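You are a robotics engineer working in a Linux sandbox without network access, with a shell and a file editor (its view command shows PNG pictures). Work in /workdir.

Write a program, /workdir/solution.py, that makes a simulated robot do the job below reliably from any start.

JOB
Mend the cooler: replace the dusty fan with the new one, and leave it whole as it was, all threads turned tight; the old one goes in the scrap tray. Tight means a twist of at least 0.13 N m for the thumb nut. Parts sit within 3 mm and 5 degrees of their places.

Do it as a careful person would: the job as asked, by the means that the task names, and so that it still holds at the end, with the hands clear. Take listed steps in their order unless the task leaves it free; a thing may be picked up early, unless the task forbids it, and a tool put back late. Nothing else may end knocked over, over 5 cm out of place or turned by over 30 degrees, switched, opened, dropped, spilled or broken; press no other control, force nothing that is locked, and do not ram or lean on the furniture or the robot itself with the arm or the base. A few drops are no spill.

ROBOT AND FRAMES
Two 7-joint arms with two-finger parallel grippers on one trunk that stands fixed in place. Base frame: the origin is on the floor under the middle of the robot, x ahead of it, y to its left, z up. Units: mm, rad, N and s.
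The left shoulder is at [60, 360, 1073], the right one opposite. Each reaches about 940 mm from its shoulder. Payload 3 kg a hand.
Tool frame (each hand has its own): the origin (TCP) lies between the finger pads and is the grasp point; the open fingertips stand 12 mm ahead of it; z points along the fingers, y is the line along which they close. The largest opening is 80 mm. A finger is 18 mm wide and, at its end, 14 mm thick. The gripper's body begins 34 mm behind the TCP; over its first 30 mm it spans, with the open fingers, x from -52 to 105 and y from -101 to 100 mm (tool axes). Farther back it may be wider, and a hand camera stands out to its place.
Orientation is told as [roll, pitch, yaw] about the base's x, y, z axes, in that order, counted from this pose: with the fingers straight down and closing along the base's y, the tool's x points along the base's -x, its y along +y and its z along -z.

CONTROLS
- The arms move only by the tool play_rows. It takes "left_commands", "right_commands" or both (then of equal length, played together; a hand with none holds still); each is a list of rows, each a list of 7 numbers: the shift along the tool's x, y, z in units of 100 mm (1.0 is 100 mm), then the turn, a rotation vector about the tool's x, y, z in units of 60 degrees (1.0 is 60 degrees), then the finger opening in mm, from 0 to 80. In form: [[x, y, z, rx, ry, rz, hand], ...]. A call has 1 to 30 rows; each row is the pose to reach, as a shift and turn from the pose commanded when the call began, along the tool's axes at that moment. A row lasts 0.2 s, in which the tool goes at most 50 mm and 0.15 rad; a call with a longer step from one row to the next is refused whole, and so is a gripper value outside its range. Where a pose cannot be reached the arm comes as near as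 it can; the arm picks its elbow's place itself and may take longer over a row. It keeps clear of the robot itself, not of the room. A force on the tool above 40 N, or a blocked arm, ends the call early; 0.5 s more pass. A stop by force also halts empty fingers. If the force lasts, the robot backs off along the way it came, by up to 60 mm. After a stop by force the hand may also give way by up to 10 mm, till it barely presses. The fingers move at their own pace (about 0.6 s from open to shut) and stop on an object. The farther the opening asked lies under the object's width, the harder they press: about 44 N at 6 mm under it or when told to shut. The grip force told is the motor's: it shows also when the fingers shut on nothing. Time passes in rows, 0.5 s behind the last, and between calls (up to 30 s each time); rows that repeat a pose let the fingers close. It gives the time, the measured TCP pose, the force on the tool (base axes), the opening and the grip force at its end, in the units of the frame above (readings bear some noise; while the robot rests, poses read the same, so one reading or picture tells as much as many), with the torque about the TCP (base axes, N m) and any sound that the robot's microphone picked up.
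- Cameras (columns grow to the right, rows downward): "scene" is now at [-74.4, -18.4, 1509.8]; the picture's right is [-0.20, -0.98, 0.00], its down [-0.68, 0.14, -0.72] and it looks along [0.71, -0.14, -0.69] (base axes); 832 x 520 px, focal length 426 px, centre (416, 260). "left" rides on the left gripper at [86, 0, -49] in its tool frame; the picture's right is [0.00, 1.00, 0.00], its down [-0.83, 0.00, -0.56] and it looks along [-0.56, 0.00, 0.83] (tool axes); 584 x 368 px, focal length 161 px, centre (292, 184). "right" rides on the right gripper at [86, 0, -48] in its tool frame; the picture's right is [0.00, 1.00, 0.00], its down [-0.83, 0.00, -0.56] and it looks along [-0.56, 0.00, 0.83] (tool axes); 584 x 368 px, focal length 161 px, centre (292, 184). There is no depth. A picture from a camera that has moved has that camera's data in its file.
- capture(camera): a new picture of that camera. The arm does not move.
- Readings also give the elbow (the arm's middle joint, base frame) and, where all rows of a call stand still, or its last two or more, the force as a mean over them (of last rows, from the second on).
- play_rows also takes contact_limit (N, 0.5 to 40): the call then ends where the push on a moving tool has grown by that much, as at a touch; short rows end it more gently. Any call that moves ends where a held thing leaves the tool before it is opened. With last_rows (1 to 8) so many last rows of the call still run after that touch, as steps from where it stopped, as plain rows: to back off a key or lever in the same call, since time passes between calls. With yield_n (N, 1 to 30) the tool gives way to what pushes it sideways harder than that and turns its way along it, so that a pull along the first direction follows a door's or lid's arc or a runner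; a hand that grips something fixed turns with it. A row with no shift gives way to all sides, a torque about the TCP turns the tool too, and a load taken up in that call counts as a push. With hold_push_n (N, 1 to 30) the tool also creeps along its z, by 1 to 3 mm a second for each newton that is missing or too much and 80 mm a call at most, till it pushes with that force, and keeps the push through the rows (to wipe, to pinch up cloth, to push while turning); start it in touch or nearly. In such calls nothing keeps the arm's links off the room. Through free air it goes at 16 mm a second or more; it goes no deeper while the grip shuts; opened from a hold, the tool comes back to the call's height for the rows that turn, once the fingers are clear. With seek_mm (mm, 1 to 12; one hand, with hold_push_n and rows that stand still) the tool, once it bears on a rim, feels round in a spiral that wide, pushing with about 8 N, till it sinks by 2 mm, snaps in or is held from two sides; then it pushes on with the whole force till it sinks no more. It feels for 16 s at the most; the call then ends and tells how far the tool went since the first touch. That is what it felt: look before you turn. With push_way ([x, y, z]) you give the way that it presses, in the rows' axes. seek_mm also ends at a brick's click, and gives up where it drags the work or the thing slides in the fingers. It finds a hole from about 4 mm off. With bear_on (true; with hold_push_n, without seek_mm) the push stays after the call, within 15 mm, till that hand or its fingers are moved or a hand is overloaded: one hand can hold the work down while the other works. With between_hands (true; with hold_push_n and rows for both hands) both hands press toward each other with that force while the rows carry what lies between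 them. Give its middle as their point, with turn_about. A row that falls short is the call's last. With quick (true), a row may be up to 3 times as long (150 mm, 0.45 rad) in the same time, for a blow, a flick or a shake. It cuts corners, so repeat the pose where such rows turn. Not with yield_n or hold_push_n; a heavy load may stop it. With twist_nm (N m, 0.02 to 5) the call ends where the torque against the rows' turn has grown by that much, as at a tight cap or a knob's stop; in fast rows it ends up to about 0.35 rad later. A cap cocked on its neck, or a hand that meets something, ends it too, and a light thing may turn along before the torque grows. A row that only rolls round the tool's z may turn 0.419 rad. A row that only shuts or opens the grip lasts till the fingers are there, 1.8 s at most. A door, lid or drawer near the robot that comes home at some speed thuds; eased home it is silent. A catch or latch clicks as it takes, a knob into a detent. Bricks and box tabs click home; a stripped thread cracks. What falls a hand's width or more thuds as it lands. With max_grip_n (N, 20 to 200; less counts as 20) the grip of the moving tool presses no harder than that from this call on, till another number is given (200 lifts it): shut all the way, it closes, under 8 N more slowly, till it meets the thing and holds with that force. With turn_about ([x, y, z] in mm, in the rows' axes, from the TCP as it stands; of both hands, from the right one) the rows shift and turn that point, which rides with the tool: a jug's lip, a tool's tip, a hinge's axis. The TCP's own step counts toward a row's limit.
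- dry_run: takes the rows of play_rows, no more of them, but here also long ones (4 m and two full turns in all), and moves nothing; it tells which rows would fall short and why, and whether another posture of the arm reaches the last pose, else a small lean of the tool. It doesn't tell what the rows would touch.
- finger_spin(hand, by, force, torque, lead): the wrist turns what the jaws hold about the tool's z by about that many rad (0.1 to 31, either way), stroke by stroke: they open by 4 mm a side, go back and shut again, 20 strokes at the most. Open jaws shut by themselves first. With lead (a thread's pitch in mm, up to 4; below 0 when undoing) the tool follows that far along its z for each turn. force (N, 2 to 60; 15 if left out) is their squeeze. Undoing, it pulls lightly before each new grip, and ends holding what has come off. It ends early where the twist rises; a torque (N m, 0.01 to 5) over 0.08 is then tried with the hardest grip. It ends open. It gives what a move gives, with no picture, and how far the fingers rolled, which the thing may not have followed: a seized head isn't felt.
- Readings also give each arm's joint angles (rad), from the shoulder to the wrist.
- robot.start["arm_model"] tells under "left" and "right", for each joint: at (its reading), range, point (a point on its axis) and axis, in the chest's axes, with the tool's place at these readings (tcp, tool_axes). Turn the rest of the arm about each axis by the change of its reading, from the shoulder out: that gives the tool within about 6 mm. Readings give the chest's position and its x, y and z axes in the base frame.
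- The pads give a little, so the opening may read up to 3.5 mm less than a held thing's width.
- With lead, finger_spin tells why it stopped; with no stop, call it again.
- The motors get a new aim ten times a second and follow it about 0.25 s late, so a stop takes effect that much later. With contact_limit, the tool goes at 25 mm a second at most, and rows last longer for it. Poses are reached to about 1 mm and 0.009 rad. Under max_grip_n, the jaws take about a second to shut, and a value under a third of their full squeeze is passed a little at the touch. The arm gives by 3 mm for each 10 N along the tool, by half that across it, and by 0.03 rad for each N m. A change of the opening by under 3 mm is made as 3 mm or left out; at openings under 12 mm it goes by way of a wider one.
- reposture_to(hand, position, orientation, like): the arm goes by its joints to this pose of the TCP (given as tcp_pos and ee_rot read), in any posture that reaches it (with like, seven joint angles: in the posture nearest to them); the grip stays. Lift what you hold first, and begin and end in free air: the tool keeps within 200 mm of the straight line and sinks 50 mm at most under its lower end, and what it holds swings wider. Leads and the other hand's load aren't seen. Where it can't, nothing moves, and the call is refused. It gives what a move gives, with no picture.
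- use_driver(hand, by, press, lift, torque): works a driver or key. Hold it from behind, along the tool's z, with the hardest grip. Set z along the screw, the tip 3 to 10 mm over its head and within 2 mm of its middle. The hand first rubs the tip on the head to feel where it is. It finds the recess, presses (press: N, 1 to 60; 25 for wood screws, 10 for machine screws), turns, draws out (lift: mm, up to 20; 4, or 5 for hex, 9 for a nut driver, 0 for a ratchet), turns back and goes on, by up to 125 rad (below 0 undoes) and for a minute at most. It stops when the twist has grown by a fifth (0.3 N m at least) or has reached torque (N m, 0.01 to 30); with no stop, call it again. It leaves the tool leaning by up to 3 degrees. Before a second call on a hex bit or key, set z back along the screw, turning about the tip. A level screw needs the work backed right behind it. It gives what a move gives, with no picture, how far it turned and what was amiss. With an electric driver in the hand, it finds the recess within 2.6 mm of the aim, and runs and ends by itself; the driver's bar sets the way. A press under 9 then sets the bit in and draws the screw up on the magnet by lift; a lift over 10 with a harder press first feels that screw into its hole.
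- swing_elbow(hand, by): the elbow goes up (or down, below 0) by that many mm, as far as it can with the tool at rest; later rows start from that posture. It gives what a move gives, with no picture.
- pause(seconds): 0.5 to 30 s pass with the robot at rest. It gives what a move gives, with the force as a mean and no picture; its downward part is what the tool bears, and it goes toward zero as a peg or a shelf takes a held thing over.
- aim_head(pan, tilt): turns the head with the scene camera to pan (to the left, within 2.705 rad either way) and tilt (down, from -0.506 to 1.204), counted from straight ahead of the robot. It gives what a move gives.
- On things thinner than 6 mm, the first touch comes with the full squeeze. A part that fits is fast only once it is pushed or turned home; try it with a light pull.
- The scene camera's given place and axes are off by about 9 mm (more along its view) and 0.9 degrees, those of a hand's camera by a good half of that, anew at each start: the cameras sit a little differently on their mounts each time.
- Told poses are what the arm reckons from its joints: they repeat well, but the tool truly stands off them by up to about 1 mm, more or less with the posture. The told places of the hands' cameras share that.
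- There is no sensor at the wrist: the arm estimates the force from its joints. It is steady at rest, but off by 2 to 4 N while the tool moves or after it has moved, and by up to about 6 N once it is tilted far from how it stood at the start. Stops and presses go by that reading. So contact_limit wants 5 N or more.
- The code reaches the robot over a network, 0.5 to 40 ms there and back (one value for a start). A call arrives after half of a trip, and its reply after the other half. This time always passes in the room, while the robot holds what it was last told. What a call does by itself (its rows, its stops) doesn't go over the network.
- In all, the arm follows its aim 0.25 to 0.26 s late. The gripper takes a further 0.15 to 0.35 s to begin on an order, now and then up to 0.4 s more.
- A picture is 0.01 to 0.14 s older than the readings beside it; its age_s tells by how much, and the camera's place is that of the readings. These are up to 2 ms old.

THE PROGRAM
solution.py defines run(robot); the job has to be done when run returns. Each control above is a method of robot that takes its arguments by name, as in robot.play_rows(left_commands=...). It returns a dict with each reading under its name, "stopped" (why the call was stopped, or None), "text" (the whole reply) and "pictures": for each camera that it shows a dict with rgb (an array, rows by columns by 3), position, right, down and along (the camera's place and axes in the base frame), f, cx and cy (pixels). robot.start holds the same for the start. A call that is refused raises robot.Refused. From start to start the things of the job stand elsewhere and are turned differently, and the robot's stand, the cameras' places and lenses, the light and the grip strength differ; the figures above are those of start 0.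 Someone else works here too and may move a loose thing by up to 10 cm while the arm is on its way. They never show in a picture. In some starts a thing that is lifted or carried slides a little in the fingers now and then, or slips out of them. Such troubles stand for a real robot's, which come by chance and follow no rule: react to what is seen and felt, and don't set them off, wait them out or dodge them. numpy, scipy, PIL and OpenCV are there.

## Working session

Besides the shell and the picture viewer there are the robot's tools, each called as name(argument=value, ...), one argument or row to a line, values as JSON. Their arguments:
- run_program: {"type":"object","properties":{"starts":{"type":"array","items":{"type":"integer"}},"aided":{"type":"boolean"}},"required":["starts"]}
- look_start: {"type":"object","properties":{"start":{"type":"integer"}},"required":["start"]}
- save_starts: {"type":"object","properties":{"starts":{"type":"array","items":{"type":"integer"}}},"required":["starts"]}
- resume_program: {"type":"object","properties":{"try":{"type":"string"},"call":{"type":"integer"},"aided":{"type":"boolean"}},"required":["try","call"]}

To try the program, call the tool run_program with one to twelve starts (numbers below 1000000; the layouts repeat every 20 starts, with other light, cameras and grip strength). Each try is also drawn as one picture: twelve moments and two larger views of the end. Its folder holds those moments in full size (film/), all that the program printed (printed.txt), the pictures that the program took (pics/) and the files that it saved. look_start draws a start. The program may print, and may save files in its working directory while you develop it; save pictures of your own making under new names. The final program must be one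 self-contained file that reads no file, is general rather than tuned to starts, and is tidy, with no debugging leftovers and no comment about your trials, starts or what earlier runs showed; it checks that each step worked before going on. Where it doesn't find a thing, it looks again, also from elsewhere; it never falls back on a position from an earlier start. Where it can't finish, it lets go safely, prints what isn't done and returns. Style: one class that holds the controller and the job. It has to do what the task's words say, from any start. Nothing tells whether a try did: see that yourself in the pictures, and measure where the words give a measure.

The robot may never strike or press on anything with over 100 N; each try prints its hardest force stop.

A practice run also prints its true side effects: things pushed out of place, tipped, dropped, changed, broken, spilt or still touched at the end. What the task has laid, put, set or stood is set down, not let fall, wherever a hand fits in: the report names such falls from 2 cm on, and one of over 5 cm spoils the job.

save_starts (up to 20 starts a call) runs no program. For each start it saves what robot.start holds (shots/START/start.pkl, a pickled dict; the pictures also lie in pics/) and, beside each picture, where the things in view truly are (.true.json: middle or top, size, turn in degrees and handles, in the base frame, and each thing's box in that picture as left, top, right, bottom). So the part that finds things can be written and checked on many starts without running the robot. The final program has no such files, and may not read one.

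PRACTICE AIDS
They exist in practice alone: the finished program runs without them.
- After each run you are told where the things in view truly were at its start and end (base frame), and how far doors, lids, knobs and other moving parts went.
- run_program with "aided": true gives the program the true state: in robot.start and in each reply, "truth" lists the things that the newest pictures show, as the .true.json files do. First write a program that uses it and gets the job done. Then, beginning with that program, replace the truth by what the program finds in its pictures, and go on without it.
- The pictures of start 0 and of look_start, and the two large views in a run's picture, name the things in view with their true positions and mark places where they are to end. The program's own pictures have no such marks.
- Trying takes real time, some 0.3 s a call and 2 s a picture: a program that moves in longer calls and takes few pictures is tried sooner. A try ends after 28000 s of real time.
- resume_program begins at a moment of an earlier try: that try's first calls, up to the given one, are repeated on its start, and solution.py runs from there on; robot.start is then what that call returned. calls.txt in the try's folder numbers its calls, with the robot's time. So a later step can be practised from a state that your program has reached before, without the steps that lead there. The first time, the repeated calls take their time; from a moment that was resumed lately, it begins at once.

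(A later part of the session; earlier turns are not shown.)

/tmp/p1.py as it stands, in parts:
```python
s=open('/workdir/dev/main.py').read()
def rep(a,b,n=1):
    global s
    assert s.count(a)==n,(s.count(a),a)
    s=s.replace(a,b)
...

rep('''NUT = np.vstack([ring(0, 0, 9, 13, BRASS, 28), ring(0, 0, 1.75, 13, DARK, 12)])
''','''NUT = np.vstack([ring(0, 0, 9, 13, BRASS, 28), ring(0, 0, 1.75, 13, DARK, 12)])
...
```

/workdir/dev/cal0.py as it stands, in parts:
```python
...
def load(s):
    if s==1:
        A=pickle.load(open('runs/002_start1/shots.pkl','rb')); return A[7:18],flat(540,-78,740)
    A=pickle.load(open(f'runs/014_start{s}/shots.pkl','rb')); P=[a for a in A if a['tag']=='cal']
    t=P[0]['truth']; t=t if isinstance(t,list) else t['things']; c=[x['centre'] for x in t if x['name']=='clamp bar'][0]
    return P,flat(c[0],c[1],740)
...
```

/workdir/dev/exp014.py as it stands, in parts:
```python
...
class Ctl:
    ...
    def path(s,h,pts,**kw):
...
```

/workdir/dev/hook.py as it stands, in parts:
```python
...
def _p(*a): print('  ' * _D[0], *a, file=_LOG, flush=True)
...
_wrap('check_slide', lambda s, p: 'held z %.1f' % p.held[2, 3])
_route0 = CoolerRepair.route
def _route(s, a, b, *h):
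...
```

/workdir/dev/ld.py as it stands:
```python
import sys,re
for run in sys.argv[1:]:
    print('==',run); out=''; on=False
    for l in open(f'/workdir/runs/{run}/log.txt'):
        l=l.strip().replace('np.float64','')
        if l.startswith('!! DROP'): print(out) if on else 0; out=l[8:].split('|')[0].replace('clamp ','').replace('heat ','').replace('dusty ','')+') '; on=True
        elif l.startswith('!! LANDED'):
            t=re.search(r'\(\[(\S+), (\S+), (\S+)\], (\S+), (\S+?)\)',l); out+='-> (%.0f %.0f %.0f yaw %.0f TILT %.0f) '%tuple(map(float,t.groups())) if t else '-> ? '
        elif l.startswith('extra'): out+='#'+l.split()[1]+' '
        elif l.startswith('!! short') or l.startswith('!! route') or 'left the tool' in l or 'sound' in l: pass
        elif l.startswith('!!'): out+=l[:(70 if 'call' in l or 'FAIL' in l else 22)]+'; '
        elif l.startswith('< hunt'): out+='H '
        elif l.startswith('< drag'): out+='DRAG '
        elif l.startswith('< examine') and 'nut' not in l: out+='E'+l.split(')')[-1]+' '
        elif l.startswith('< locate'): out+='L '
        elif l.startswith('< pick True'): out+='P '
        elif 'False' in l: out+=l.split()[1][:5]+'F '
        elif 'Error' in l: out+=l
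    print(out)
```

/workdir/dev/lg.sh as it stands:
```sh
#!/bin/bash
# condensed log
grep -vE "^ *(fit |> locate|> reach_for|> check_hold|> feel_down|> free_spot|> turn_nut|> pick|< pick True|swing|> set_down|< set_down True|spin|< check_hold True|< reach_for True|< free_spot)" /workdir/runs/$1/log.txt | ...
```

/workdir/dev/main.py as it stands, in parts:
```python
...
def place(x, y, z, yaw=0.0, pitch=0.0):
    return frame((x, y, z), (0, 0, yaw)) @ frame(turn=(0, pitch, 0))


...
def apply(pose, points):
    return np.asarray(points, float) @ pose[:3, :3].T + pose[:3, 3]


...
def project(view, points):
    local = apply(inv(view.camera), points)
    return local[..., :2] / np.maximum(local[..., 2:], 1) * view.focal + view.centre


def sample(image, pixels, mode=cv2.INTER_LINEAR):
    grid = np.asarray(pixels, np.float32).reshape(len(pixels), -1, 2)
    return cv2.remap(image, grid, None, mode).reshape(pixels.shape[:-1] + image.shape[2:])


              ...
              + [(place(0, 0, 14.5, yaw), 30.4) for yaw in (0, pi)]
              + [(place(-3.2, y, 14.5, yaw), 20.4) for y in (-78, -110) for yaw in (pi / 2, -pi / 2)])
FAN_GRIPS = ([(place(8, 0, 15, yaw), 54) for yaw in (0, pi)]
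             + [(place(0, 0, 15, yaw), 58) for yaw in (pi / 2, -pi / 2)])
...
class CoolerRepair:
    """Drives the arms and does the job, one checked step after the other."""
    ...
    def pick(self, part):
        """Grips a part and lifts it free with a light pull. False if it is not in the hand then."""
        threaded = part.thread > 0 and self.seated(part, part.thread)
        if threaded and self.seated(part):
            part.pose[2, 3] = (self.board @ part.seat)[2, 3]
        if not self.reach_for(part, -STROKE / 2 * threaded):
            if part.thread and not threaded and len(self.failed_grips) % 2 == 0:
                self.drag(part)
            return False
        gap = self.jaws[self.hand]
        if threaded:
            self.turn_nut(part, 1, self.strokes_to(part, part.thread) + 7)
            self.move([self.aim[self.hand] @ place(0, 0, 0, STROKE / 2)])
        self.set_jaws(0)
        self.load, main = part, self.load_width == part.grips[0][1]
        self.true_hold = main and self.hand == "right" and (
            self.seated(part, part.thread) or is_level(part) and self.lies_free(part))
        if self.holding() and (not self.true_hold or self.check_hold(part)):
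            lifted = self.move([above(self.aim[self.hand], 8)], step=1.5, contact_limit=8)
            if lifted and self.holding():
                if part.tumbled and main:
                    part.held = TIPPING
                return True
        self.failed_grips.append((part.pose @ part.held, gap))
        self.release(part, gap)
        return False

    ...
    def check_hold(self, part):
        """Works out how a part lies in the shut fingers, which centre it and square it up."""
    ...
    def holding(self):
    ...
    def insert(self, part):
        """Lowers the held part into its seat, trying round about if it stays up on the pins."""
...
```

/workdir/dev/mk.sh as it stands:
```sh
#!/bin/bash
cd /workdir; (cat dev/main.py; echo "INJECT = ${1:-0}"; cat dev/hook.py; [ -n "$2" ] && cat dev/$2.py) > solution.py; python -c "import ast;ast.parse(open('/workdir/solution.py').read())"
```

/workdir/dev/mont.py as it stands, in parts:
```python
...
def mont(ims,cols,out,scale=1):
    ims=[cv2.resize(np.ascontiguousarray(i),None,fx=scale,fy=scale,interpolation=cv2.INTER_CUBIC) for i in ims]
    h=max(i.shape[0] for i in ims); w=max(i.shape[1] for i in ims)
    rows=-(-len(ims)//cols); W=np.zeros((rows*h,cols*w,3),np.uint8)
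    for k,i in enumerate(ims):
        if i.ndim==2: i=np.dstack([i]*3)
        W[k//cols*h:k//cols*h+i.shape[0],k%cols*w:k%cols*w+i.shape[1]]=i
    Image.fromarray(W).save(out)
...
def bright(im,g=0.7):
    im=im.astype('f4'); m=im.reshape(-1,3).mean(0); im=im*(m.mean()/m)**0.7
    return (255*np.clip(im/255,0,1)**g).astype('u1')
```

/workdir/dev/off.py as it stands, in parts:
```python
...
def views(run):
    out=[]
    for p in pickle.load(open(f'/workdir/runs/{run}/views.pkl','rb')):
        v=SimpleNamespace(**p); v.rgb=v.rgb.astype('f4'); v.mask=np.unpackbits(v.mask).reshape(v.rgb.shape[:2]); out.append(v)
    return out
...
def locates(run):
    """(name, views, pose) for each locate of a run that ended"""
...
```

run_program(
  starts=[19,39,0],
  aided=true,
)

```text
start 19: the program ran to its end; ended at 972 s after 532 calls; force stops 0; side effects: none; picture: runs/030_start19/film.png
truly, at the start (base frame, mm): new fan middle [698.0, 60.0, 746.0], turned 24.0 degrees; copper heat pipe middle [548.0, -181.0, 762.0], turned -90.0 degrees; clamp bar middle [540.0, -128.0, 777.0], turned -90.0 degrees; thumb nut middle [540.0, -98.0, 781.0], turned -90.0 degrees; thumb nut middle [540.0, -158.0, 781.0], turned -90.0 degrees; dusty fan middle [504.0, -222.0, 760.0], turned -90.0 degrees; scrap tray top [547.0, -395.0, 744.0], turned -90.0 degrees; plug block middle [537.0, 215.0, 750.0], turned -82.0 degrees; rubber foot middle [467.0, 215.0, 746.0], turned -81.0 degrees; rubber foot middle [407.0, 215.0, 746.0], turned -95.0 degrees; battery cover middle [487.0, 295.0, 750.0], turned 2.0 degrees; scrap tray middle [547.0, -395.0, 751.0], turned -90.0 degrees; battery cell middle [395.0, 400.0, 753.0], turned -180.0 degrees; leaflet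 middle [759.0, -262.0, 873.0], turned -83.0 degrees
truly, at the end (base frame, mm): new fan middle [504.0, -222.0, 760.0], turned -90.0 degrees; copper heat pipe middle [549.0, -180.0, 762.0], turned -90.0 degrees; clamp bar middle [541.0, -128.0, 777.0], turned -90.0 degrees; thumb nut middle [540.0, -98.0, 781.0], turned 43.0 degrees; thumb nut middle [540.0, -158.0, 781.0], turned 73.0 degrees; dusty fan middle [548.0, -396.0, 750.0], turned -89.0 degrees; scrap tray top [547.0, -395.0, 744.0], turned -90.0 degrees; scrap tray middle [547.0, -395.0, 751.0], turned -90.0 degrees; battery cell middle [395.0, 400.0, 753.0], turned -180.0 degrees; leaflet middle [759.0, -262.0, 873.0], turned -83.0 degrees; protection board middle [442.0, 500.0, 753.0], turned -90.0 degrees; cell holder middle [403.0, 500.0, 745.0], turned -90.0 degrees; battery cover middle [487.0, 295.0, 750.0], turned 2.0 degrees; rubber foot middle [407.0, 215.0, 746.0], turned -95.0 degrees; rubber foot middle [467.0, 215.0, 746.0], turned -81.0 degrees; plug block middle [537.0, 215.0, 750.0], turned -82.0 degrees
Done: the cooler has its new fan and the dusty one lies in the scrap tray.

start 39: the program ran to its end; ended at 665 s after 448 calls; force stops 0; side effects: none; picture: runs/030_start39/film.png
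truly, at the start (base frame, mm): new fan middle [698.0, 60.0, 746.0], turned 24.0 degrees; copper heat pipe middle [548.0, -181.0, 762.0], turned -90.0 degrees; clamp bar middle [540.0, -128.0, 777.0], turned -90.0 degrees; thumb nut middle [540.0, -98.0, 781.0], turned -90.0 degrees; thumb nut middle [540.0, -158.0, 781.0], turned -90.0 degrees; dusty fan middle [504.0, -222.0, 760.0], turned -90.0 degrees; scrap tray top [547.0, -395.0, 744.0], turned -90.0 degrees; rubber foot middle [467.0, 215.0, 746.0], turned -81.0 degrees; plug block middle [537.0, 215.0, 750.0], turned -82.0 degrees; rubber foot middle [407.0, 215.0, 746.0], turned -95.0 degrees; scrap tray middle [547.0, -395.0, 751.0], turned -90.0 degrees; battery cover middle [487.0, 295.0, 750.0], turned 2.0 degrees; leaflet middle [759.0, -263.0, 873.0], turned -83.0 degrees
truly, at the end (base frame, mm): new fan middle [504.0, -222.0, 760.0], turned -90.0 degrees; copper heat pipe middle [501.0, -94.0, 760.0], turned -92.0 degrees; clamp bar middle [610.0, 3.0, 746.0], turned -90.0 degrees; thumb nut middle [540.0, -18.0, 746.0], turned 89.0 degrees; thumb nut middle [380.0, -157.0, 746.0], turned 87.0 degrees; dusty fan middle [549.0, -396.0, 750.0], turned -89.0 degrees; scrap tray top [547.0, -395.0, 744.0], turned -90.0 degrees; scrap tray middle [547.0, -395.0, 751.0], turned -90.0 degrees; battery cell middle [395.0, 400.0, 753.0], turned 180.0 degrees; leaflet middle [759.0, -263.0, 873.0], turned -83.0 degrees; protection board middle [442.0, 500.0, 753.0], turned -90.0 degrees; cell holder middle [403.0, 500.0, 745.0], turned -90.0 degrees; battery cover middle [487.0, 295.0, 750.0], turned 2.0 degrees; rubber foot middle [407.0, 215.0, 746.0], turned -95.0 degrees; rubber foot middle [467.0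, 215.0, 746.0], turned -81.0 degrees; plug block middle [537.0, 215.0, 750.0], turned -82.0 degrees
Stopped: the heat pipe would not go into its place. Not done: fit the heat pipe; fit the clamp bar; tighten the right thumb nut; tighten the left thumb nut; check the whole.

start 0: the program ran to its end; ended at 982 s after 504 calls; force stops 0; side effects: none; picture: runs/030_start0/film.png
truly, at the start (base frame, mm): new fan middle [717.0, 61.0, 746.0], turned 139.0 degrees; copper heat pipe middle [798.0, -131.0, 762.0], turned -90.0 degrees; clamp bar middle [790.0, -78.0, 777.0], turned -90.0 degrees; thumb nut middle [790.0, -48.0, 781.0], turned -90.0 degrees; thumb nut middle [790.0, -108.0, 781.0], turned -90.0 degrees; dusty fan middle [754.0, -172.0, 760.0], turned -90.0 degrees; scrap tray top [797.0, -345.0, 744.0], turned -90.0 degrees; rubber foot middle [657.0, 265.0, 746.0], turned -95.0 degrees; rubber foot middle [717.0, 265.0, 746.0], turned -81.0 degrees; plug block middle [787.0, 265.0, 750.0], turned -82.0 degrees; scrap tray middle [797.0, -345.0, 751.0], turned -90.0 degrees; battery cover middle [737.0, 345.0, 750.0], turned 2.0 degrees; battery cell middle [645.0, 450.0, 753.0], turned -180.0 degrees
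truly, at the end (base frame, mm): new fan middle [754.0, -172.0, 760.0], turned -90.0 degrees; copper heat pipe middle [798.0, -130.0, 762.0], turned -90.0 degrees; clamp bar middle [790.0, -77.0, 777.0], turned -90.0 degrees; thumb nut middle [790.0, -48.0, 781.0], turned 49.0 degrees; thumb nut middle [790.0, -108.0, 781.0], turned 40.0 degrees; dusty fan middle [798.0, -345.0, 750.0], turned -90.0 degrees; scrap tray top [797.0, -345.0, 744.0], turned -90.0 degrees; battery cell middle [645.0, 450.0, 753.0], turned -180.0 degrees; scrap tray middle [797.0, -345.0, 751.0], turned -90.0 degrees; rubber foot middle [657.0, 265.0, 746.0], turned -95.0 degrees; cell holder middle [653.0, 550.0, 745.0], turned -90.0 degrees
Done: the cooler has its new fan and the dusty one lies in the scrap tray.
```

```bash
cd /workdir; dev/lg.sh 030_start39 200 | awk '/put_on heat pipe/{f=1} f' | head -70; grep -n '!!' runs/030_start19/log.txt runs/030_start0/log.txt | cut -c1-200 | head -20
```

```text
> put_on heat pipe t=504
< locate  ('(-118.8 160.6 -1.3 | -0.3 -1.0 -1.6)', [([-111.5, 108.1, 8.1], -1.0, 1)])
> insert heat pipe t=523
!! route back 0 depth 3 (-93.1 134.1 28.4 | -0.0 0.3 88.5) (26.8 -25.6 35.5 | 0.0 0.0 90.0)
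!! call 303 stopped in row 11 (right hand): the held thing left the tool; the commanded pose is now the measured one
< insert False 
> lay_aside heat pipe t=526
< locate  ('(-49.0 83.9 2.3 | -9.6 3.1 7.3)', [([-32.5, 33.1, 20.1], 8.0, 11)])
< pick False 
< locate  ('(-48.4 83.2 1.4 | -10.3 1.2 6.3)', [([-33.5, 33.1, 20.1], 7.0, 11)])
< pick False 
< locate  ('(-49.1 83.4 1.7 | -10.0 1.0 5.7)', [([-35.5, 33.1, 20.1], 6.0, 11)])
< pick False 
< locate  ('(-48.4 83.5 1.5 | -10.8 1.0 4.5)', [([-35.5, 34.1, 20.1], 5.0, 11)])
< pick False 
< locate  ('(-48.1 84.0 1.1 | -10.7 0.9 3.4)', [([-35.5, 34.1, 20.1], 4.0, 11)])
< pick False 
< locate  ('(-47.3 84.4 1.1 | -10.7 0.2 2.4)', [([-36.5, 34.1, 20.1], 3.0, 11)])
< pick False 
< locate  ('(-46.7 84.4 1.0 | -11.1 -0.0 1.4)', [([-36.5, 34.1, 20.1], 2.0, 11)])
< pick False 
< locate  ('(-46.2 85.0 1.4 | -10.8 0.3 0.1)', [([-37.5, 34.1, 20.1], 1.0, 11)])
< pick False 
< locate  ('(-46.0 85.5 1.5 | -10.4 1.1 -1.0)', [([-37.5, 34.1, 20.1], 0.0, 11)])
< pick False 
> withdraw t=660
END t 664.6 cpu 11.638746327 calls 448 pics 84 elbow y -385.0
runs/030_start19/log.txt:147:       !! route back 60 depth 0 (-0.0 -0.4 55.5 | -0.0 -0.0 90.0) (70.0 130.0 17.7 | 0.0 0.0 90.0)
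runs/030_start19/log.txt:164:   !! route back 20 depth 0 (70.0 130.4 70.0 | -0.0 -0.0 90.1) (-60.0 0.0 260.0 | 0.0 0.0 0.0)
runs/030_start19/log.txt:180:       !! route back 0 depth 1 (26.7 -26.4 43.0 | 0.0 -0.5 89.7) (-123.3 113.9 20.7 | 0.0 0.0 89.7)
runs/030_start19/log.txt:241:     !! route back 60 depth 0 (-60.0 0.0 260.0 | 0.0 0.0 0.0) (179.5 199.3 70.0 | 0.0 0.0 -0.0)
runs/030_start19/log.txt:242:     !! short 228 (179.5 199.3 70.0 | 0.0 0.0 -0.0) (178.5 199.5 67.1 | 0.0 0.3 0.2) [0.496, 1.175, 0.162, 0.887, -0.166, 1.098, 0.634]
runs/030_start19/log.txt:251:       !! route back 20 depth 0 (159.5 199.3 150.0 | -0.0 -0.0 -0.0) (-41.0 -162.0 309.3 | 0.0 0.0 -0.0)
runs/030_start19/log.txt:257:     !! route back 20 depth 0 (-41.0 -162.0 309.3 | -0.0 -0.0 -0.0) (133.8 240.5 74.0 | 0.0 0.0 114.4)
runs/030_start19/log.txt:315:     !! route back 80 depth 0 (114.1 232.2 23.4 | -0.0 -0.1 119.9) (-27.8 -94.0 29.2 | 0.0 0.0 0.0)
runs/030_start19/log.txt:349:     !! route back 0 depth 7 (-124.5 114.0 27.7 | -0.0 0.9 89.5) (26.8 -26.5 34.5 | 0.0 0.0 90.0)
runs/030_start19/log.txt:378:     !! route back 60 depth 0 (69.3 129.6 25.8 | 0.0 -0.1 90.0) (0.0 -1.2 47.8 | 0.0 0.0 90.0)
```

```bash
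cd /workdir; awk '/put_on heat pipe/{f=1} f' runs/030_start39/log.txt | grep -E "reach_for|check_hold|pick" | cut -c1-160 | head -50; sed -n '300,345p' runs/030_start39/calls.txt | cut -c1-170; python - <<'EOF'
import sys; sys.path.insert(0,'dev')
from off import *
V=views('030_start39'); print(len(V))
mont([bright(V[i].rgb.astype('u1')) for i in (66,67,82,83)],2,'v/a.png')
EOF
```

```text
   > pick heat pipe t=514
     > reach_for heat pipe -0.00 t=514
     < reach_for True ('right', '(-92.6 134.5 20.8 | -0.1 0.0 88.5)')
     > check_hold heat pipe t=521
     < check_hold True (8.5, 54.1, '(-118.4 160.5 -0.9 | -0.5 0.0 -1.5)')
   < pick True 
   > pick heat pipe t=535
     > reach_for heat pipe -0.00 t=535
     < reach_for True ('right', '(-36.9 -21.4 35.0 | 0.1 9.5 97.6)')
   < pick False 
   > pick heat pipe t=549
     > reach_for heat pipe -0.00 t=549
     < reach_for True ('right', '(-42.8 10.3 36.3 | 0.1 10.3 96.6)')
   < pick False 
   > pick heat pipe t=562
     > reach_for heat pipe -0.00 t=562
     < reach_for True ('right', '(-40.7 -21.9 34.6 | -0.1 9.8 96.2)')
   < pick False 
   > pick heat pipe t=577
     > reach_for heat pipe -0.00 t=577
     < reach_for True ('right', '(-42.5 -22.4 35.8 | 0.1 10.6 94.6)')
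   < pick False 
   > pick heat pipe t=592
     > reach_for heat pipe -0.00 t=592
     < reach_for True ('right', '(-44.2 -21.6 36.0 | -0.2 10.6 93.5)')
   < pick False 
   > pick heat pipe t=606
     > reach_for heat pipe -0.00 t=606
     < reach_for True ('right', '(-46.5 -21.3 36.3 | -0.2 10.7 92.4)')
   < pick False 
   > pick heat pipe t=621
     > reach_for heat pipe -0.00 t=621
     < reach_for True ('right', '(-47.4 -21.0 36.5 | -0.0 11.0 91.5)')
   < pick False 
   > pick heat pipe t=634
     > reach_for heat pipe -0.00 t=634
     < reach_for True ('right', '(-49.1 -20.3 35.8 | 0.2 10.7 90.1)')
   < pick False 
   > pick heat pipe t=649
     > reach_for heat pipe -0.00 t=649
     < reach_for True ('right', '(-50.1 -19.7 39.0 | 0.0 10.4 89.2)')
   < pick False 
300 521.4 s play_rows
301 521.5 s capture
302 523.2 s play_rows
303 525.7 s play_rows
304 527.2 s play_rows
305 528.3 s play_rows
306 528.3 s capture
307 529.2 s play_rows
308 530.4 s play_rows
309 530.4 s capture
310 531.8 s play_rows
311 533.0 s play_rows
312 533.0 s capture
313 533.9 s play_rows
314 535.0 s play_rows
315 535.1 s capture
316 536.5 s play_rows
317 537.2 s play_rows
318 538.0 s play_rows
319 538.7 s play_rows
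320 541.0 s play_rows
321 542.1 s play_rows
322 543.2 s play_rows
323 544.4 s play_rows
324 545.5 s play_rows
325 546.7 s play_rows
326 546.7 s capture
327 547.6 s play_rows
328 548.7 s play_rows
329 548.8 s capture
330 550.2 s play_rows
331 550.9 s play_rows
332 551.7 s play_rows
333 552.4 s play_rows
334 554.5 s play_rows
335 555.6 s play_rows
336 556.5 s play_rows
337 557.7 s play_rows
338 558.8 s play_rows
339 560.0 s play_rows
340 560.0 s capture
341 560.9 s play_rows
342 562.0 s play_rows
343 562.1 s capture
344 563.3 s play_rows
345 564.4 s play_rows
84
```

View /workdir/v/a.png

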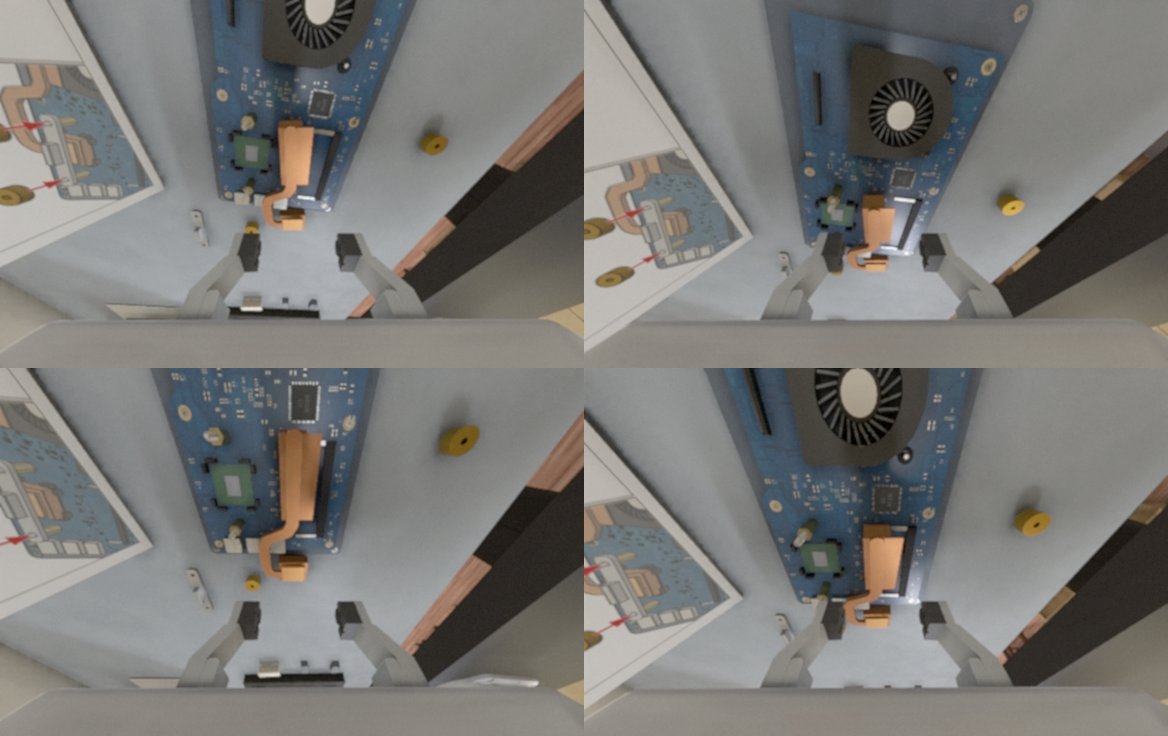

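```bash
cd /workdir; python - <<'EOF'
import sys; sys.path.insert(0,'dev')
from off import *
L=[l for l in locates('030_start19') if l.name=='heat pipe']
ims=[]
for l in L[1:3]:
  for v in l.views[:2]:
    for z in (13,):
        xs=np.arange(-30,40,.2); ys=np.arange(25,-135,-.2)
        P=np.stack(np.broadcast_arrays(xs[None,:],ys[:,None],z),-1)
        im=bright(np.clip(sample(v.rgb,project(v,apply(l.pose,P)),cv2.INTER_CUBIC),0,255).astype('u1'))
        for x in range(-20,40,10):
            c=int((x+30)/.2); im[::6,c]=(0,255,0); cv2.putText(im,str(x),(c,12),0,.4,(255,255,0),1)
        ims.append(im)
mont(ims,4,'v/a.png')
EOF
python - <<'EOF'
import json,glob
for t in json.load(open(glob.glob('/workdir/shots/1/pics/*scene*.true.json')[0]))['things'] if isinstance(json.load(open(glob.glob('/workdir/shots/1/pics/*scene*.true.json')[0])),dict) else json.load(open(glob.glob('/workdir/shots/1/pics/*scene*.true.json')[0])):
    if 'pipe' in t['name']: print(t)
EOF
```

```text
{'name': 'copper heat pipe', 'centre': [548.0, -131.0, 762.0], 'size': [136.0, 46.0, 16.0], 'yaw': -90.0, 'tilt': 0, 'foot_top_z': [754.0, 770.0], 'box': [422, 231, 470, 248]}
```

View /workdir/v/a.png

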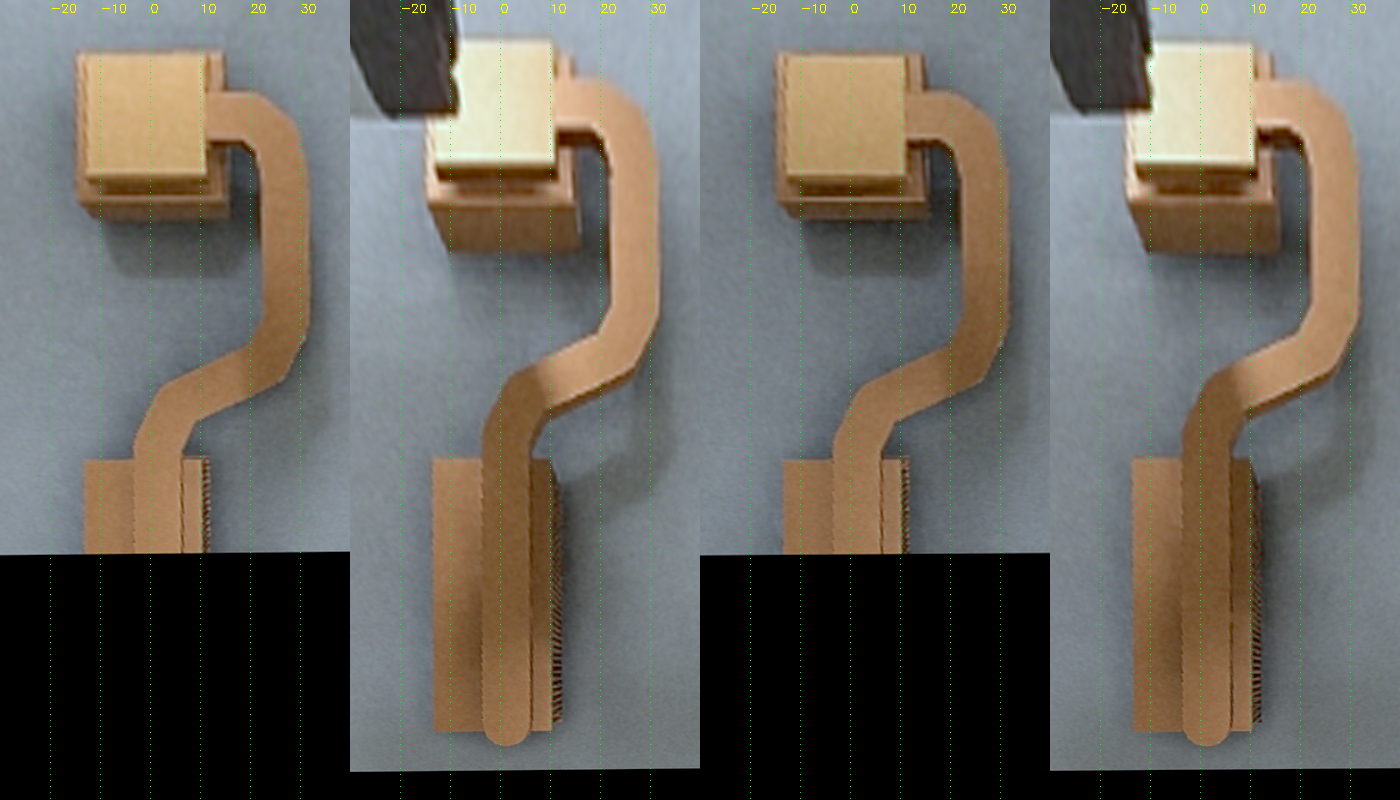

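```bash
cd /workdir; cat > /tmp/p31.py <<'EOF'
exec(open('/tmp/p1.py').read().split("rep('''NUT =")[0])
rep('''              + [(place(-3.2, y, 14.5, yaw), 20.4) for y in (-78, -110) for yaw in (pi / 2, -pi / 2)])
''','''              + [(place(-0.7, y, 14.5, yaw), 25.4) for y in (-78, -110) for yaw in (pi / 2, -pi / 2)])
''')
rep('''        if self.holding() and (not self.true_hold or self.check_hold(part)):
''','''        felt = self.reading[self.hand + "_width"] + 1
        if not self.true_hold and 0.7 < felt / self.load_width < 1.3:
            self.load_width = felt
        if self.holding() and (not self.true_hold or self.check_hold(part)):
''')
open('/workdir/dev/main.py','w').write(s)
EOF
python /tmp/p31.py; python - <<'EOF'
s=open('/workdir/dev/hook.py').read()
s=s.replace("_route0 = CoolerRepair.route","""_sj0 = CoolerRepair.set_jaws
def _sj(s, o):
    _sj0(s, o)
    if o == 0: _p('shut', s.load_width, s.reading[s.hand + '_width'])
CoolerRepair.set_jaws = _sj
_route0 = CoolerRepair.route""")
open('/workdir/dev/hook.py','w').write(s)
s=open('/workdir/dev/ld.py').read()
s=s.replace("        elif l.startswith('< hunt')","        elif l.startswith('shut'): out+='w%.0f/%.0f '%tuple(map(float,l.split()[1:]))\n        elif l.startswith('< hunt')")
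open('/workdir/dev/ld.py','w').write(s)
EOF
dev/mk.sh 0 test_drop
```

```text
(no output)
```

run_program(
  starts=[1,7,10,11,14,19],
  aided=true,
)

```text
start 1: the program ran to its end; ended at 928 s after 647 calls; force stops 0; side effects: none; picture: runs/031_start1/film.png
truly, at the start (base frame, mm): new fan middle [463.0, 60.0, 746.0], turned -150.0 degrees; copper heat pipe middle [548.0, -131.0, 762.0], turned -90.0 degrees; clamp bar middle [540.0, -78.0, 777.0], turned -90.0 degrees; thumb nut middle [540.0, -48.0, 781.0], turned -90.0 degrees; thumb nut middle [540.0, -108.0, 781.0], turned -90.0 degrees; dusty fan middle [504.0, -172.0, 760.0], turned -90.0 degrees; scrap tray top [547.0, -345.0, 744.0], turned -90.0 degrees; scrap tray middle [547.0, -345.0, 751.0], turned -90.0 degrees; leaflet middle [766.0, -172.0, 873.0], turned -88.0 degrees; rubber foot middle [407.0, 265.0, 746.0], turned -95.0 degrees; rubber foot middle [467.0, 265.0, 746.0], turned -81.0 degrees; plug block middle [537.0, 265.0, 750.0], turned -82.0 degrees; battery cover middle [487.0, 345.0, 750.0], turned 2.0 degrees
truly, at the end (base frame, mm): new fan middle [463.0, 60.0, 746.0], turned -150.0 degrees; copper heat pipe middle [396.0, -126.0, 748.0], turned -92.0 degrees; clamp bar middle [390.0, -17.0, 746.0], turned -90.0 degrees; thumb nut middle [560.0, 32.0, 746.0], turned 69.0 degrees; thumb nut middle [350.0, -105.0, 746.0], turned 91.0 degrees; dusty fan middle [400.0, -298.0, 746.0], turned -91.0 degrees; scrap tray top [547.0, -345.0, 744.0], turned -90.0 degrees; scrap tray middle [547.0, -345.0, 751.0], turned -90.0 degrees; battery cell middle [395.0, 450.0, 753.0], turned -180.0 degrees; battery cover middle [487.0, 345.0, 750.0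], turned 2.0 degrees; rubber foot middle [407.0, 265.0, 746.0], turned -95.0 degrees; protection board middle [442.0, 550.0, 753.0], turned -90.0 degrees; leaflet middle [766.0, -172.0, 873.0], turned -88.0 degrees; rubber foot middle [467.0, 265.0, 746.0], turned -81.0 degrees; cell holder middle [403.0, 550.0, 745.0], turned -90.0 degrees; plug block middle [537.0, 265.0, 750.0], turned -82.0 degrees

start 7: the program ran to its end; ended at 896 s after 606 calls; force stops 0; side effects: none; picture: runs/031_start7/film.png
truly, at the start (base frame, mm): new fan middle [583.0, 162.0, 746.0], turned -35.0 degrees; copper heat pipe middle [548.0, -131.0, 762.0], turned -90.0 degrees; clamp bar middle [540.0, -78.0, 777.0], turned -90.0 degrees; thumb nut middle [540.0, -48.0, 781.0], turned -90.0 degrees; thumb nut middle [540.0, -108.0, 781.0], turned -90.0 degrees; dusty fan middle [504.0, -172.0, 760.0], turned -90.0 degrees; scrap tray top [547.0, -345.0, 744.0], turned -90.0 degrees; scrap tray middle [547.0, -345.0, 751.0], turned -90.0 degrees; plug block middle [537.0, 265.0, 750.0], turned -82.0 degrees; rubber foot middle [467.0, 265.0, 746.0], turned -81.0 degrees; battery cover middle [487.0, 345.0, 750.0], turned 2.0 degrees; leaflet middle [758.0, -242.0, 873.0], turned -98.0 degrees; rubber foot middle [407.0, 265.0, 746.0], turned -95.0 degrees
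truly, at the end (base frame, mm): new fan middle [583.0, 162.0, 746.0], turned -35.0 degrees; copper heat pipe middle [437.0, -105.0, 759.0], turned -20.0 degrees; clamp bar middle [619.0, 33.0, 746.0], turned -90.0 degrees; thumb nut middle [540.0, 32.0, 746.0], turned 79.0 degrees; thumb nut middle [352.0, -111.0, 746.0], turned 67.0 degrees; dusty fan middle [427.0, -165.0, 753.0], turned -90.0 degrees; scrap tray top [547.0, -345.0, 744.0], turned -90.0 degrees; scrap tray middle [547.0, -345.0, 751.0], turned -90.0 degrees; battery cell middle [395.0, 450.0, 753.0], turned -180.0 degrees; leaflet middle [758.0, -242.0, 873.0], turned -98.0 degrees; battery cover middle [487.0, 345.0, 750.0], turned 2.0 degrees; rubber foot middle [407.0, 265.0, 746.0], turned -95.0 degrees; protection board middle [442.0, 550.0, 753.0], turned -90.0 degrees; rubber foot middle [467.0, 265.0, 746.0], turned -81.0 degrees; cell holder middle [403.0, 550.0, 745.0], turned -90.0 degrees; plug block middle [537.0, 265.0, 750.0], turned -82.0 degrees

start 10: the program ran to its end; ended at 773 s after 519 calls; force stops 1, the hardest at 40 N; side effects: none; picture: runs/031_start10/film.png
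truly, at the start (base frame, mm): new fan middle [637.0, -15.0, 746.0], turned 100.0 degrees; copper heat pipe middle [698.0, -231.0, 762.0], turned -90.0 degrees; clamp bar middle [690.0, -178.0, 777.0], turned -90.0 degrees; thumb nut middle [690.0, -148.0, 781.0], turned -90.0 degrees; thumb nut middle [690.0, -208.0, 781.0], turned -90.0 degrees; dusty fan middle [654.0, -272.0, 760.0], turned -90.0 degrees; scrap tray top [697.0, -445.0, 744.0], turned -90.0 degrees; rubber foot middle [557.0, 165.0, 746.0], turned -95.0 degrees; rubber foot middle [617.0, 165.0, 746.0], turned -81.0 degrees; scrap tray middle [697.0, -445.0, 751.0], turned -90.0 degrees; battery cover middle [637.0, 245.0, 750.0], turned 2.0 degrees; plug block middle [687.0, 165.0, 750.0], turned -82.0 degrees
truly, at the end (base frame, mm): new fan middle [637.0, -15.0, 746.0], turned 100.0 degrees; copper heat pipe middle [560.0, 23.0, 748.0], turned -77.0 degrees; clamp bar middle [541.0, -117.0, 746.0], turned -90.0 degrees; thumb nut middle [691.0, -77.0, 746.0], turned -88.0 degrees; thumb nut middle [482.0, -171.0, 746.0], turned 31.0 degrees; dusty fan middle [531.0, -269.0, 746.0], turned -96.0 degrees; scrap tray top [697.0, -445.0, 744.0], turned -90.0 degrees; battery cell middle [545.0, 350.0, 753.0], turned -180.0 degrees; cell holder middle [553.0, 450.0, 745.0], turned -90.0 degrees; protection board middle [592.0, 450.0, 753.0], turned -90.0 degrees; scrap tray middle [697.0, -445.0, 751.0], turned -90.0 degrees; battery cover middle [637.0, 245.0, 750.0], turned 2.0 degrees; rubber foot middle [557.0, 165.0, 746.0], turned -95.0 degrees

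start 11: the program ran to its end; ended at 949 s after 620 calls; force stops 1, the hardest at 40 N; side effects: none; picture: runs/031_start11/film.png
truly, at the start (base frame, mm): new fan middle [505.0, 151.0, 746.0], turned -31.0 degrees; copper heat pipe middle [598.0, -131.0, 762.0], turned -90.0 degrees; clamp bar middle [590.0, -78.0, 777.0], turned -90.0 degrees; thumb nut middle [590.0, -48.0, 781.0], turned -90.0 degrees; thumb nut middle [590.0, -108.0, 781.0], turned -90.0 degrees; dusty fan middle [554.0, -172.0, 760.0], turned -90.0 degrees; scrap tray top [597.0, -345.0, 744.0], turned -90.0 degrees; scrap tray middle [597.0, -345.0, 751.0], turned -90.0 degrees; rubber foot middle [517.0, 265.0, 746.0], turned -81.0 degrees; plug block middle [587.0, 265.0, 750.0], turned -82.0 degrees; rubber foot middle [457.0, 265.0, 746.0], turned -95.0 degrees; battery cover middle [537.0, 345.0, 750.0], turned 2.0 degrees; leaflet middle [819.0, -84.0, 873.0], turned -99.0 degrees; battery cell middle [445.0, 450.0, 753.0], turned -180.0 degrees
truly, at the end (base frame, mm): new fan middle [505.0, 151.0, 746.0], turned -31.0 degrees; copper heat pipe middle [455.0, -325.0, 748.0], turned -127.0 degrees; clamp bar middle [440.0, -37.0, 746.0], turned -90.0 degrees; thumb nut middle [590.0, 32.0, 746.0], turned 90.0 degrees; thumb nut middle [509.0, 43.0, 746.0], turned 92.0 degrees; dusty fan middle [443.0, -136.0, 746.0], turned -91.0 degrees; scrap tray top [597.0, -345.0, 744.0], turned -90.0 degrees; scrap tray middle [597.0, -345.0, 751.0], turned -90.0 degrees; battery cell middle [445.0, 450.0, 753.0], turned -180.0 degrees; battery cover middle [537.0, 345.0, 750.0], turned 2.0 degrees; rubber foot middle [457.0, 265.0, 746.0], turned -95.0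 degrees; protection board middle [492.0, 550.0, 753.0], turned -90.0 degrees; cell holder middle [453.0, 550.0, 745.0], turned -90.0 degrees; rubber foot middle [517.0, 265.0, 746.0], turned -81.0 degrees; plug block middle [587.0, 265.0, 750.0], turned -82.0 degrees; leaflet middle [819.0, -84.0, 873.0], turned -99.0 degrees

start 14: the program ran to its end; ended at 741 s after 465 calls; force stops 0; side effects: none; picture: runs/031_start14/film.png
truly, at the start (base frame, mm): new fan middle [334.0, -219.0, 746.0], turned 15.0 degrees; copper heat pipe middle [498.0, -131.0, 762.0], turned -90.0 degrees; clamp bar middle [490.0, -78.0, 777.0], turned -90.0 degrees; thumb nut middle [490.0, -48.0, 781.0], turned -90.0 degrees; thumb nut middle [490.0, -108.0, 781.0], turned -90.0 degrees; dusty fan middle [454.0, -172.0, 760.0], turned -90.0 degrees; scrap tray top [497.0, -345.0, 744.0], turned -90.0 degrees; scrap tray middle [497.0, -345.0, 751.0], turned -90.0 degrees; leaflet middle [756.0, -68.0, 873.0], turned -94.0 degrees; plug block middle [487.0, 265.0, 750.0], turned -82.0 degrees; rubber foot middle [417.0, 265.0, 746.0], turned -81.0 degrees; rubber foot middle [357.0, 265.0, 746.0], turned -95.0 degrees; battery cover middle [437.0, 345.0, 750.0], turned 2.0 degrees
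truly, at the end (base frame, mm): new fan middle [332.0, -219.0, 746.0], turned 14.0 degrees; copper heat pipe middle [358.0, 21.0, 748.0], turned -80.0 degrees; clamp bar middle [570.0, 33.0, 746.0], turned -90.0 degrees; thumb nut middle [490.0, 33.0, 746.0], turned -18.0 degrees; thumb nut middle [420.0, 32.0, 746.0], turned 12.0 degrees; dusty fan middle [499.0, -146.0, 764.0], turned -85.0 degrees; scrap tray top [497.0, -345.0, 744.0], turned -90.0 degrees; scrap tray middle [497.0, -345.0, 751.0], turned -90.0 degrees; battery cover middle [437.0, 345.0, 750.0], turned 2.0 degrees; battery cell middle [345.0, 450.0, 753.0], turned -180.0 degrees; protection board middle [392.0, 550.0, 753.0], turned -90.0 degrees; rubber foot middle [417.0, 265.0, 746.0], turned -81.0 degrees; rubber foot middle [357.0, 265.0, 746.0], turned -95.0 degrees; plug block middle [487.0, 265.0, 750.0], turned -82.0 degrees; cell holder middle [353.0, 550.0, 745.0], turned -90.0 degrees; leaflet middle [756.0, -68.0, 873.0], turned -94.0 degrees

start 19: the program ran to its end; ended at 820 s after 537 calls; force stops 0; side effects: none; picture: runs/031_start19/film.png
truly, at the start (base frame, mm): new fan middle [698.0, 60.0, 746.0], turned 24.0 degrees; copper heat pipe middle [548.0, -181.0, 762.0], turned -90.0 degrees; clamp bar middle [540.0, -128.0, 777.0], turned -90.0 degrees; thumb nut middle [540.0, -98.0, 781.0], turned -90.0 degrees; thumb nut middle [540.0, -158.0, 781.0], turned -90.0 degrees; dusty fan middle [504.0, -222.0, 760.0], turned -90.0 degrees; scrap tray top [547.0, -395.0, 744.0], turned -90.0 degrees; plug block middle [537.0, 215.0, 750.0], turned -82.0 degrees; rubber foot middle [467.0, 215.0, 746.0], turned -81.0 degrees; rubber foot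 middle [407.0, 215.0, 746.0], turned -95.0 degrees; battery cover middle [487.0, 295.0, 750.0], turned 2.0 degrees; scrap tray middle [547.0, -395.0, 751.0], turned -90.0 degrees; battery cell middle [395.0, 400.0, 753.0], turned -180.0 degrees; leaflet middle [759.0, -262.0, 873.0], turned -83.0 degrees
truly, at the end (base frame, mm): new fan middle [698.0, 60.0, 746.0], turned 24.0 degrees; copper heat pipe middle [392.0, -21.0, 748.0], turned -96.0 degrees; clamp bar middle [611.0, -7.0, 746.0], turned -90.0 degrees; thumb nut middle [539.0, -17.0, 746.0], turned 67.0 degrees; thumb nut middle [351.0, -142.0, 746.0], turned 77.0 degrees; dusty fan middle [380.0, -239.0, 746.0], turned -90.0 degrees; scrap tray top [547.0, -395.0, 744.0], turned -90.0 degrees; scrap tray middle [547.0, -395.0, 751.0], turned -90.0 degrees; battery cell middle [395.0, 400.0, 753.0], turned -180.0 degrees; leaflet middle [759.0, -262.0, 873.0], turned -83.0 degrees; protection board middle [442.0, 500.0, 753.0], turned -90.0 degrees; cell holder middle [403.0, 500.0, 745.0], turned -90.0 degrees; battery cover middle [487.0, 295.0, 750.0], turned 2.0 degrees; rubber foot middle [407.0, 215.0, 746.0], turned -95.0 degrees; rubber foot middle [467.0, 215.0, 746.0], turned -81.0 degrees; plug block middle [537.0, 215.0, 750.0], turned -82.0 degrees
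```

```bash
cd /workdir; python dev/ld.py $(ls runs | grep ^031_)
```

```text
== 031_start1
pipe (-28.3 -6.6 53.5 ) -> (-7 -55 31 yaw -2 TILT 5) H L w25/22 P 
pipe (-41.8 -9.5 64.5 ) -> (-10 -61 31 yaw -9 TILT 6) H L w25/23 P 
pipe (-68.2 -19.9 45.6 ) -> (-142 -48 6 yaw 0 TILT 180) #52 #53 #54 !! FAIL the heat pipe is not in sight; L w54/53 P 
fan (-116.6 -61.8 41.0 ) -> (-98 -68 15 yaw 5 TILT 15) H L reachF pickF L reachF pickF L reachF pickF L reachF pickF L w54/53 P 
fan (-108.8 -63.2 58.3 ) -> (-99 -69 15 yaw 1 TILT 15) H L reachF pickF L reachF pickF L reachF pickF L reachF pickF L w54/53 P 
fan (-97.2 -69.4 57.8 ) -> (-96 -68 15 yaw 0 TILT 22) L reachF pickF L reachF pickF L reachF pickF L reachF pickF L reachF pickF L w54/53 P 
fan (-94.5 -68.3 47.4 ) -> (-101 -67 15 yaw -1 TILT 14) L reachF pickF L reachF pickF L reachF pickF L reachF pickF L w54/53 P L 
== 031_start10
pipe (-70.9 -16.7 37.2 ) -> (-107 -52 9 yaw -4 TILT 9) H L w30/29 P 
pipe (-133.7 -14.8 38.3 ) -> (-108 -58 10 yaw -7 TILT 11) H L w30/30 P 
pipe (-132.6 -18.1 38.3 ) -> (-127 -76 7 yaw 13 TILT 1) L w9/8 P 
pipe (-154.9 -30.1 36.4 ) -> (-137 -84 7 yaw 16 TILT 1) L w9/8 P 
pipe (-163.2 -36.4 36.4 ) -> (-142 -86 7 yaw 14 TILT 1) L w9/8 P 
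pipe (-166.4 -37.7 36.5 ) -> (-142 -85 7 yaw 14 TILT 1) L w9/8 P L L w54/53 P 
fan (-48.6 -88.9 37.0 ) -> (-36 -95 19 yaw 0 TILT 0) H L w54/53 P 
fan (-49.9 -88.6 37.1 ) -> (-36 -95 19 yaw 0 TILT 0) H L w54/53 P 
fan (-49.7 -88.4 37.1 ) -> (-36 -95 19 yaw -1 TILT 0) H L w54/53 P 
fan (-76.9 -78.3 37.0 ) -> (-62 -87 25 yaw -5 TILT 13) H L !! call 505 stopped in row 1 (right hand): the force on the tool passe; w54/54 P L 
== 031_start11
pipe (0.5 0.2 53.9 ) -> (9 -52 23 yaw 0 TILT 0) L w9/8 P 
pipe (-56.4 -13.3 53.4 ) -> (-28 -59 33 yaw -3 TILT 10) H L w25/22 P 
pipe (-34.1 -9.5 65.5 ) -> (-28 -58 33 yaw -3 TILT 10) L w9/15 pickF L w9/15 pickF L w25/23 P 
pipe (-46.8 -11.8 66.5 ) -> (-21 -58 33 yaw 7 TILT 10) H L w9/15 pickF L w9/15 pickF L w9/12 pickF L !! call 381 stopped in row 1 (right hand): the force on the tool passe; w9/14 pickF L w25/22 P 
pipe (-68.4 -15.9 54.1 ) -> (-63 -92 23 yaw -36 TILT 2) H L w25/23 P 
pipe (-63.8 -41.1 63.7 ) -> (-59 -91 23 yaw -37 TILT 2) H L w9/8 P L L w54/53 P 
fan (-62.5 -83.1 37.0 ) -> (-58 -84 27 yaw -1 TILT 14) H L w54/55 P 
fan (-83.7 -76.7 47.1 ) -> (-104 -74 16 yaw 10 TILT 16) H L w54/53 P 
fan (-50.0 -90.2 37.0 ) -> (-104 -88 15 yaw -1 TILT 18) H L w54/53 P 
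fan (-136.6 -64.6 42.2 ) -> (-146 -57 7 yaw -1 TILT 0) L 
== 031_start14
pipe (-14.0 -3.9 53.4 ) -> (8 -54 21 yaw 0 TILT 0) H L w9/8 P 
pipe (-14.3 -3.3 53.4 ) -> (8 -54 21 yaw 0 TILT 0) H L w9/8 P 
pipe (-0.3 -0.7 53.7 ) -> (8 -53 21 yaw 0 TILT 0) L w9/8 P 
pipe (-85.0 -19.7 37.9 ) -> (-102 -63 9 yaw 0 TILT 10) L w30/30 P 
pipe (-132.6 -21.4 38.1 ) -> (-109 -67 9 yaw -6 TILT 5) H L w9/8 P 
pipe (-135.6 -23.5 40.0 ) -> (-115 -73 7 yaw 11 TILT 1) L w30/30 P L L w54/53 P 
fan (-48.9 -88.6 37.2 ) -> (-39 -80 25 yaw 14 TILT 12) H H L w54/53 P 
fan (-65.3 -70.4 51.3 ) -> (9 -69 23 yaw 5 TILT 171) #94 #95 #96 !! FAIL the dusty fan is not in sight; 
== 031_start19
pipe (0.2 -0.5 53.4 ) -> (7 -52 21 yaw 0 TILT 0) L w9/8 P 
pipe (-14.5 -2.8 53.6 ) -> (7 -53 21 yaw 0 TILT 0) H L w9/8 P 
pipe (-84.9 -19.9 37.5 ) -> (-78 -68 23 yaw -5 TILT 9) L w9/9 P 
pipe (-82.8 -14.2 48.6 ) -> (-100 -62 15 yaw -5 TILT 28) #57 #58 #59 L w9/9 P 
pipe (-135.1 -20.7 40.6 ) -> (-100 -69 12 yaw 0 TILT 17) H L w9/9 P 
pipe (-135.1 -25.9 40.2 ) -> (-147 -67 7 yaw -5 TILT 1) L w9/8 P L L w54/53 P 
fan (-63.7 -83.4 37.1 ) -> (-44 -90 25 yaw 3 TILT 12) H L w54/53 P 
fan (-44.1 -90.4 51.2 ) -> (-37 -92 24 yaw -2 TILT 11) H L w54/53 P 
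fan (-37.7 -92.4 49.6 ) -> (-37 -94 19 yaw 0 TILT 0) L w54/53 P 
fan (-62.9 -83.1 37.1 ) -> (-44 -90 25 yaw 0 TILT 8) H L w54/53 P L 
== 031_start7
pipe (0.3 0.6 53.8 ) -> (9 -51 22 yaw 0 TILT 0) L w9/8 P 
pipe (-28.1 -6.2 53.6 ) -> (31 -44 18 yaw 33 TILT 13) H L w9/8 P 
pipe (-3.4 -3.7 55.5 ) -> (41 -35 17 yaw 40 TILT 8) L w9/8 P 
pipe (-26.9 -5.9 70.9 ) -> (61 -13 17 yaw 69 TILT 23) H L reachF pickF L reachF pickF L w30/30 P 
pipe (10.4 -6.1 58.2 ) -> (65 -11 19 yaw 62 TILT 10) L w30/30 P 
pipe (-92.0 -21.2 56.4 ) -> (-109 -55 37 yaw 66 TILT 90) #82 #83 #84 !! FAIL the heat pipe is not in sight; L w54/53 P 
fan (-49.6 -89.0 41.1 ) -> (-35 -93 20 yaw 0 TILT 0) H L reachF pickF L reachF pickF L w54/53 P 
fan (-89.2 -72.4 41.1 ) -> (-113 -86 13 yaw 0 TILT 15) H L reachF pickF L reachF pickF L reachF pickF L reachF pickF L reachF pickF L reachF pickF !! FAIL no pick; 
```

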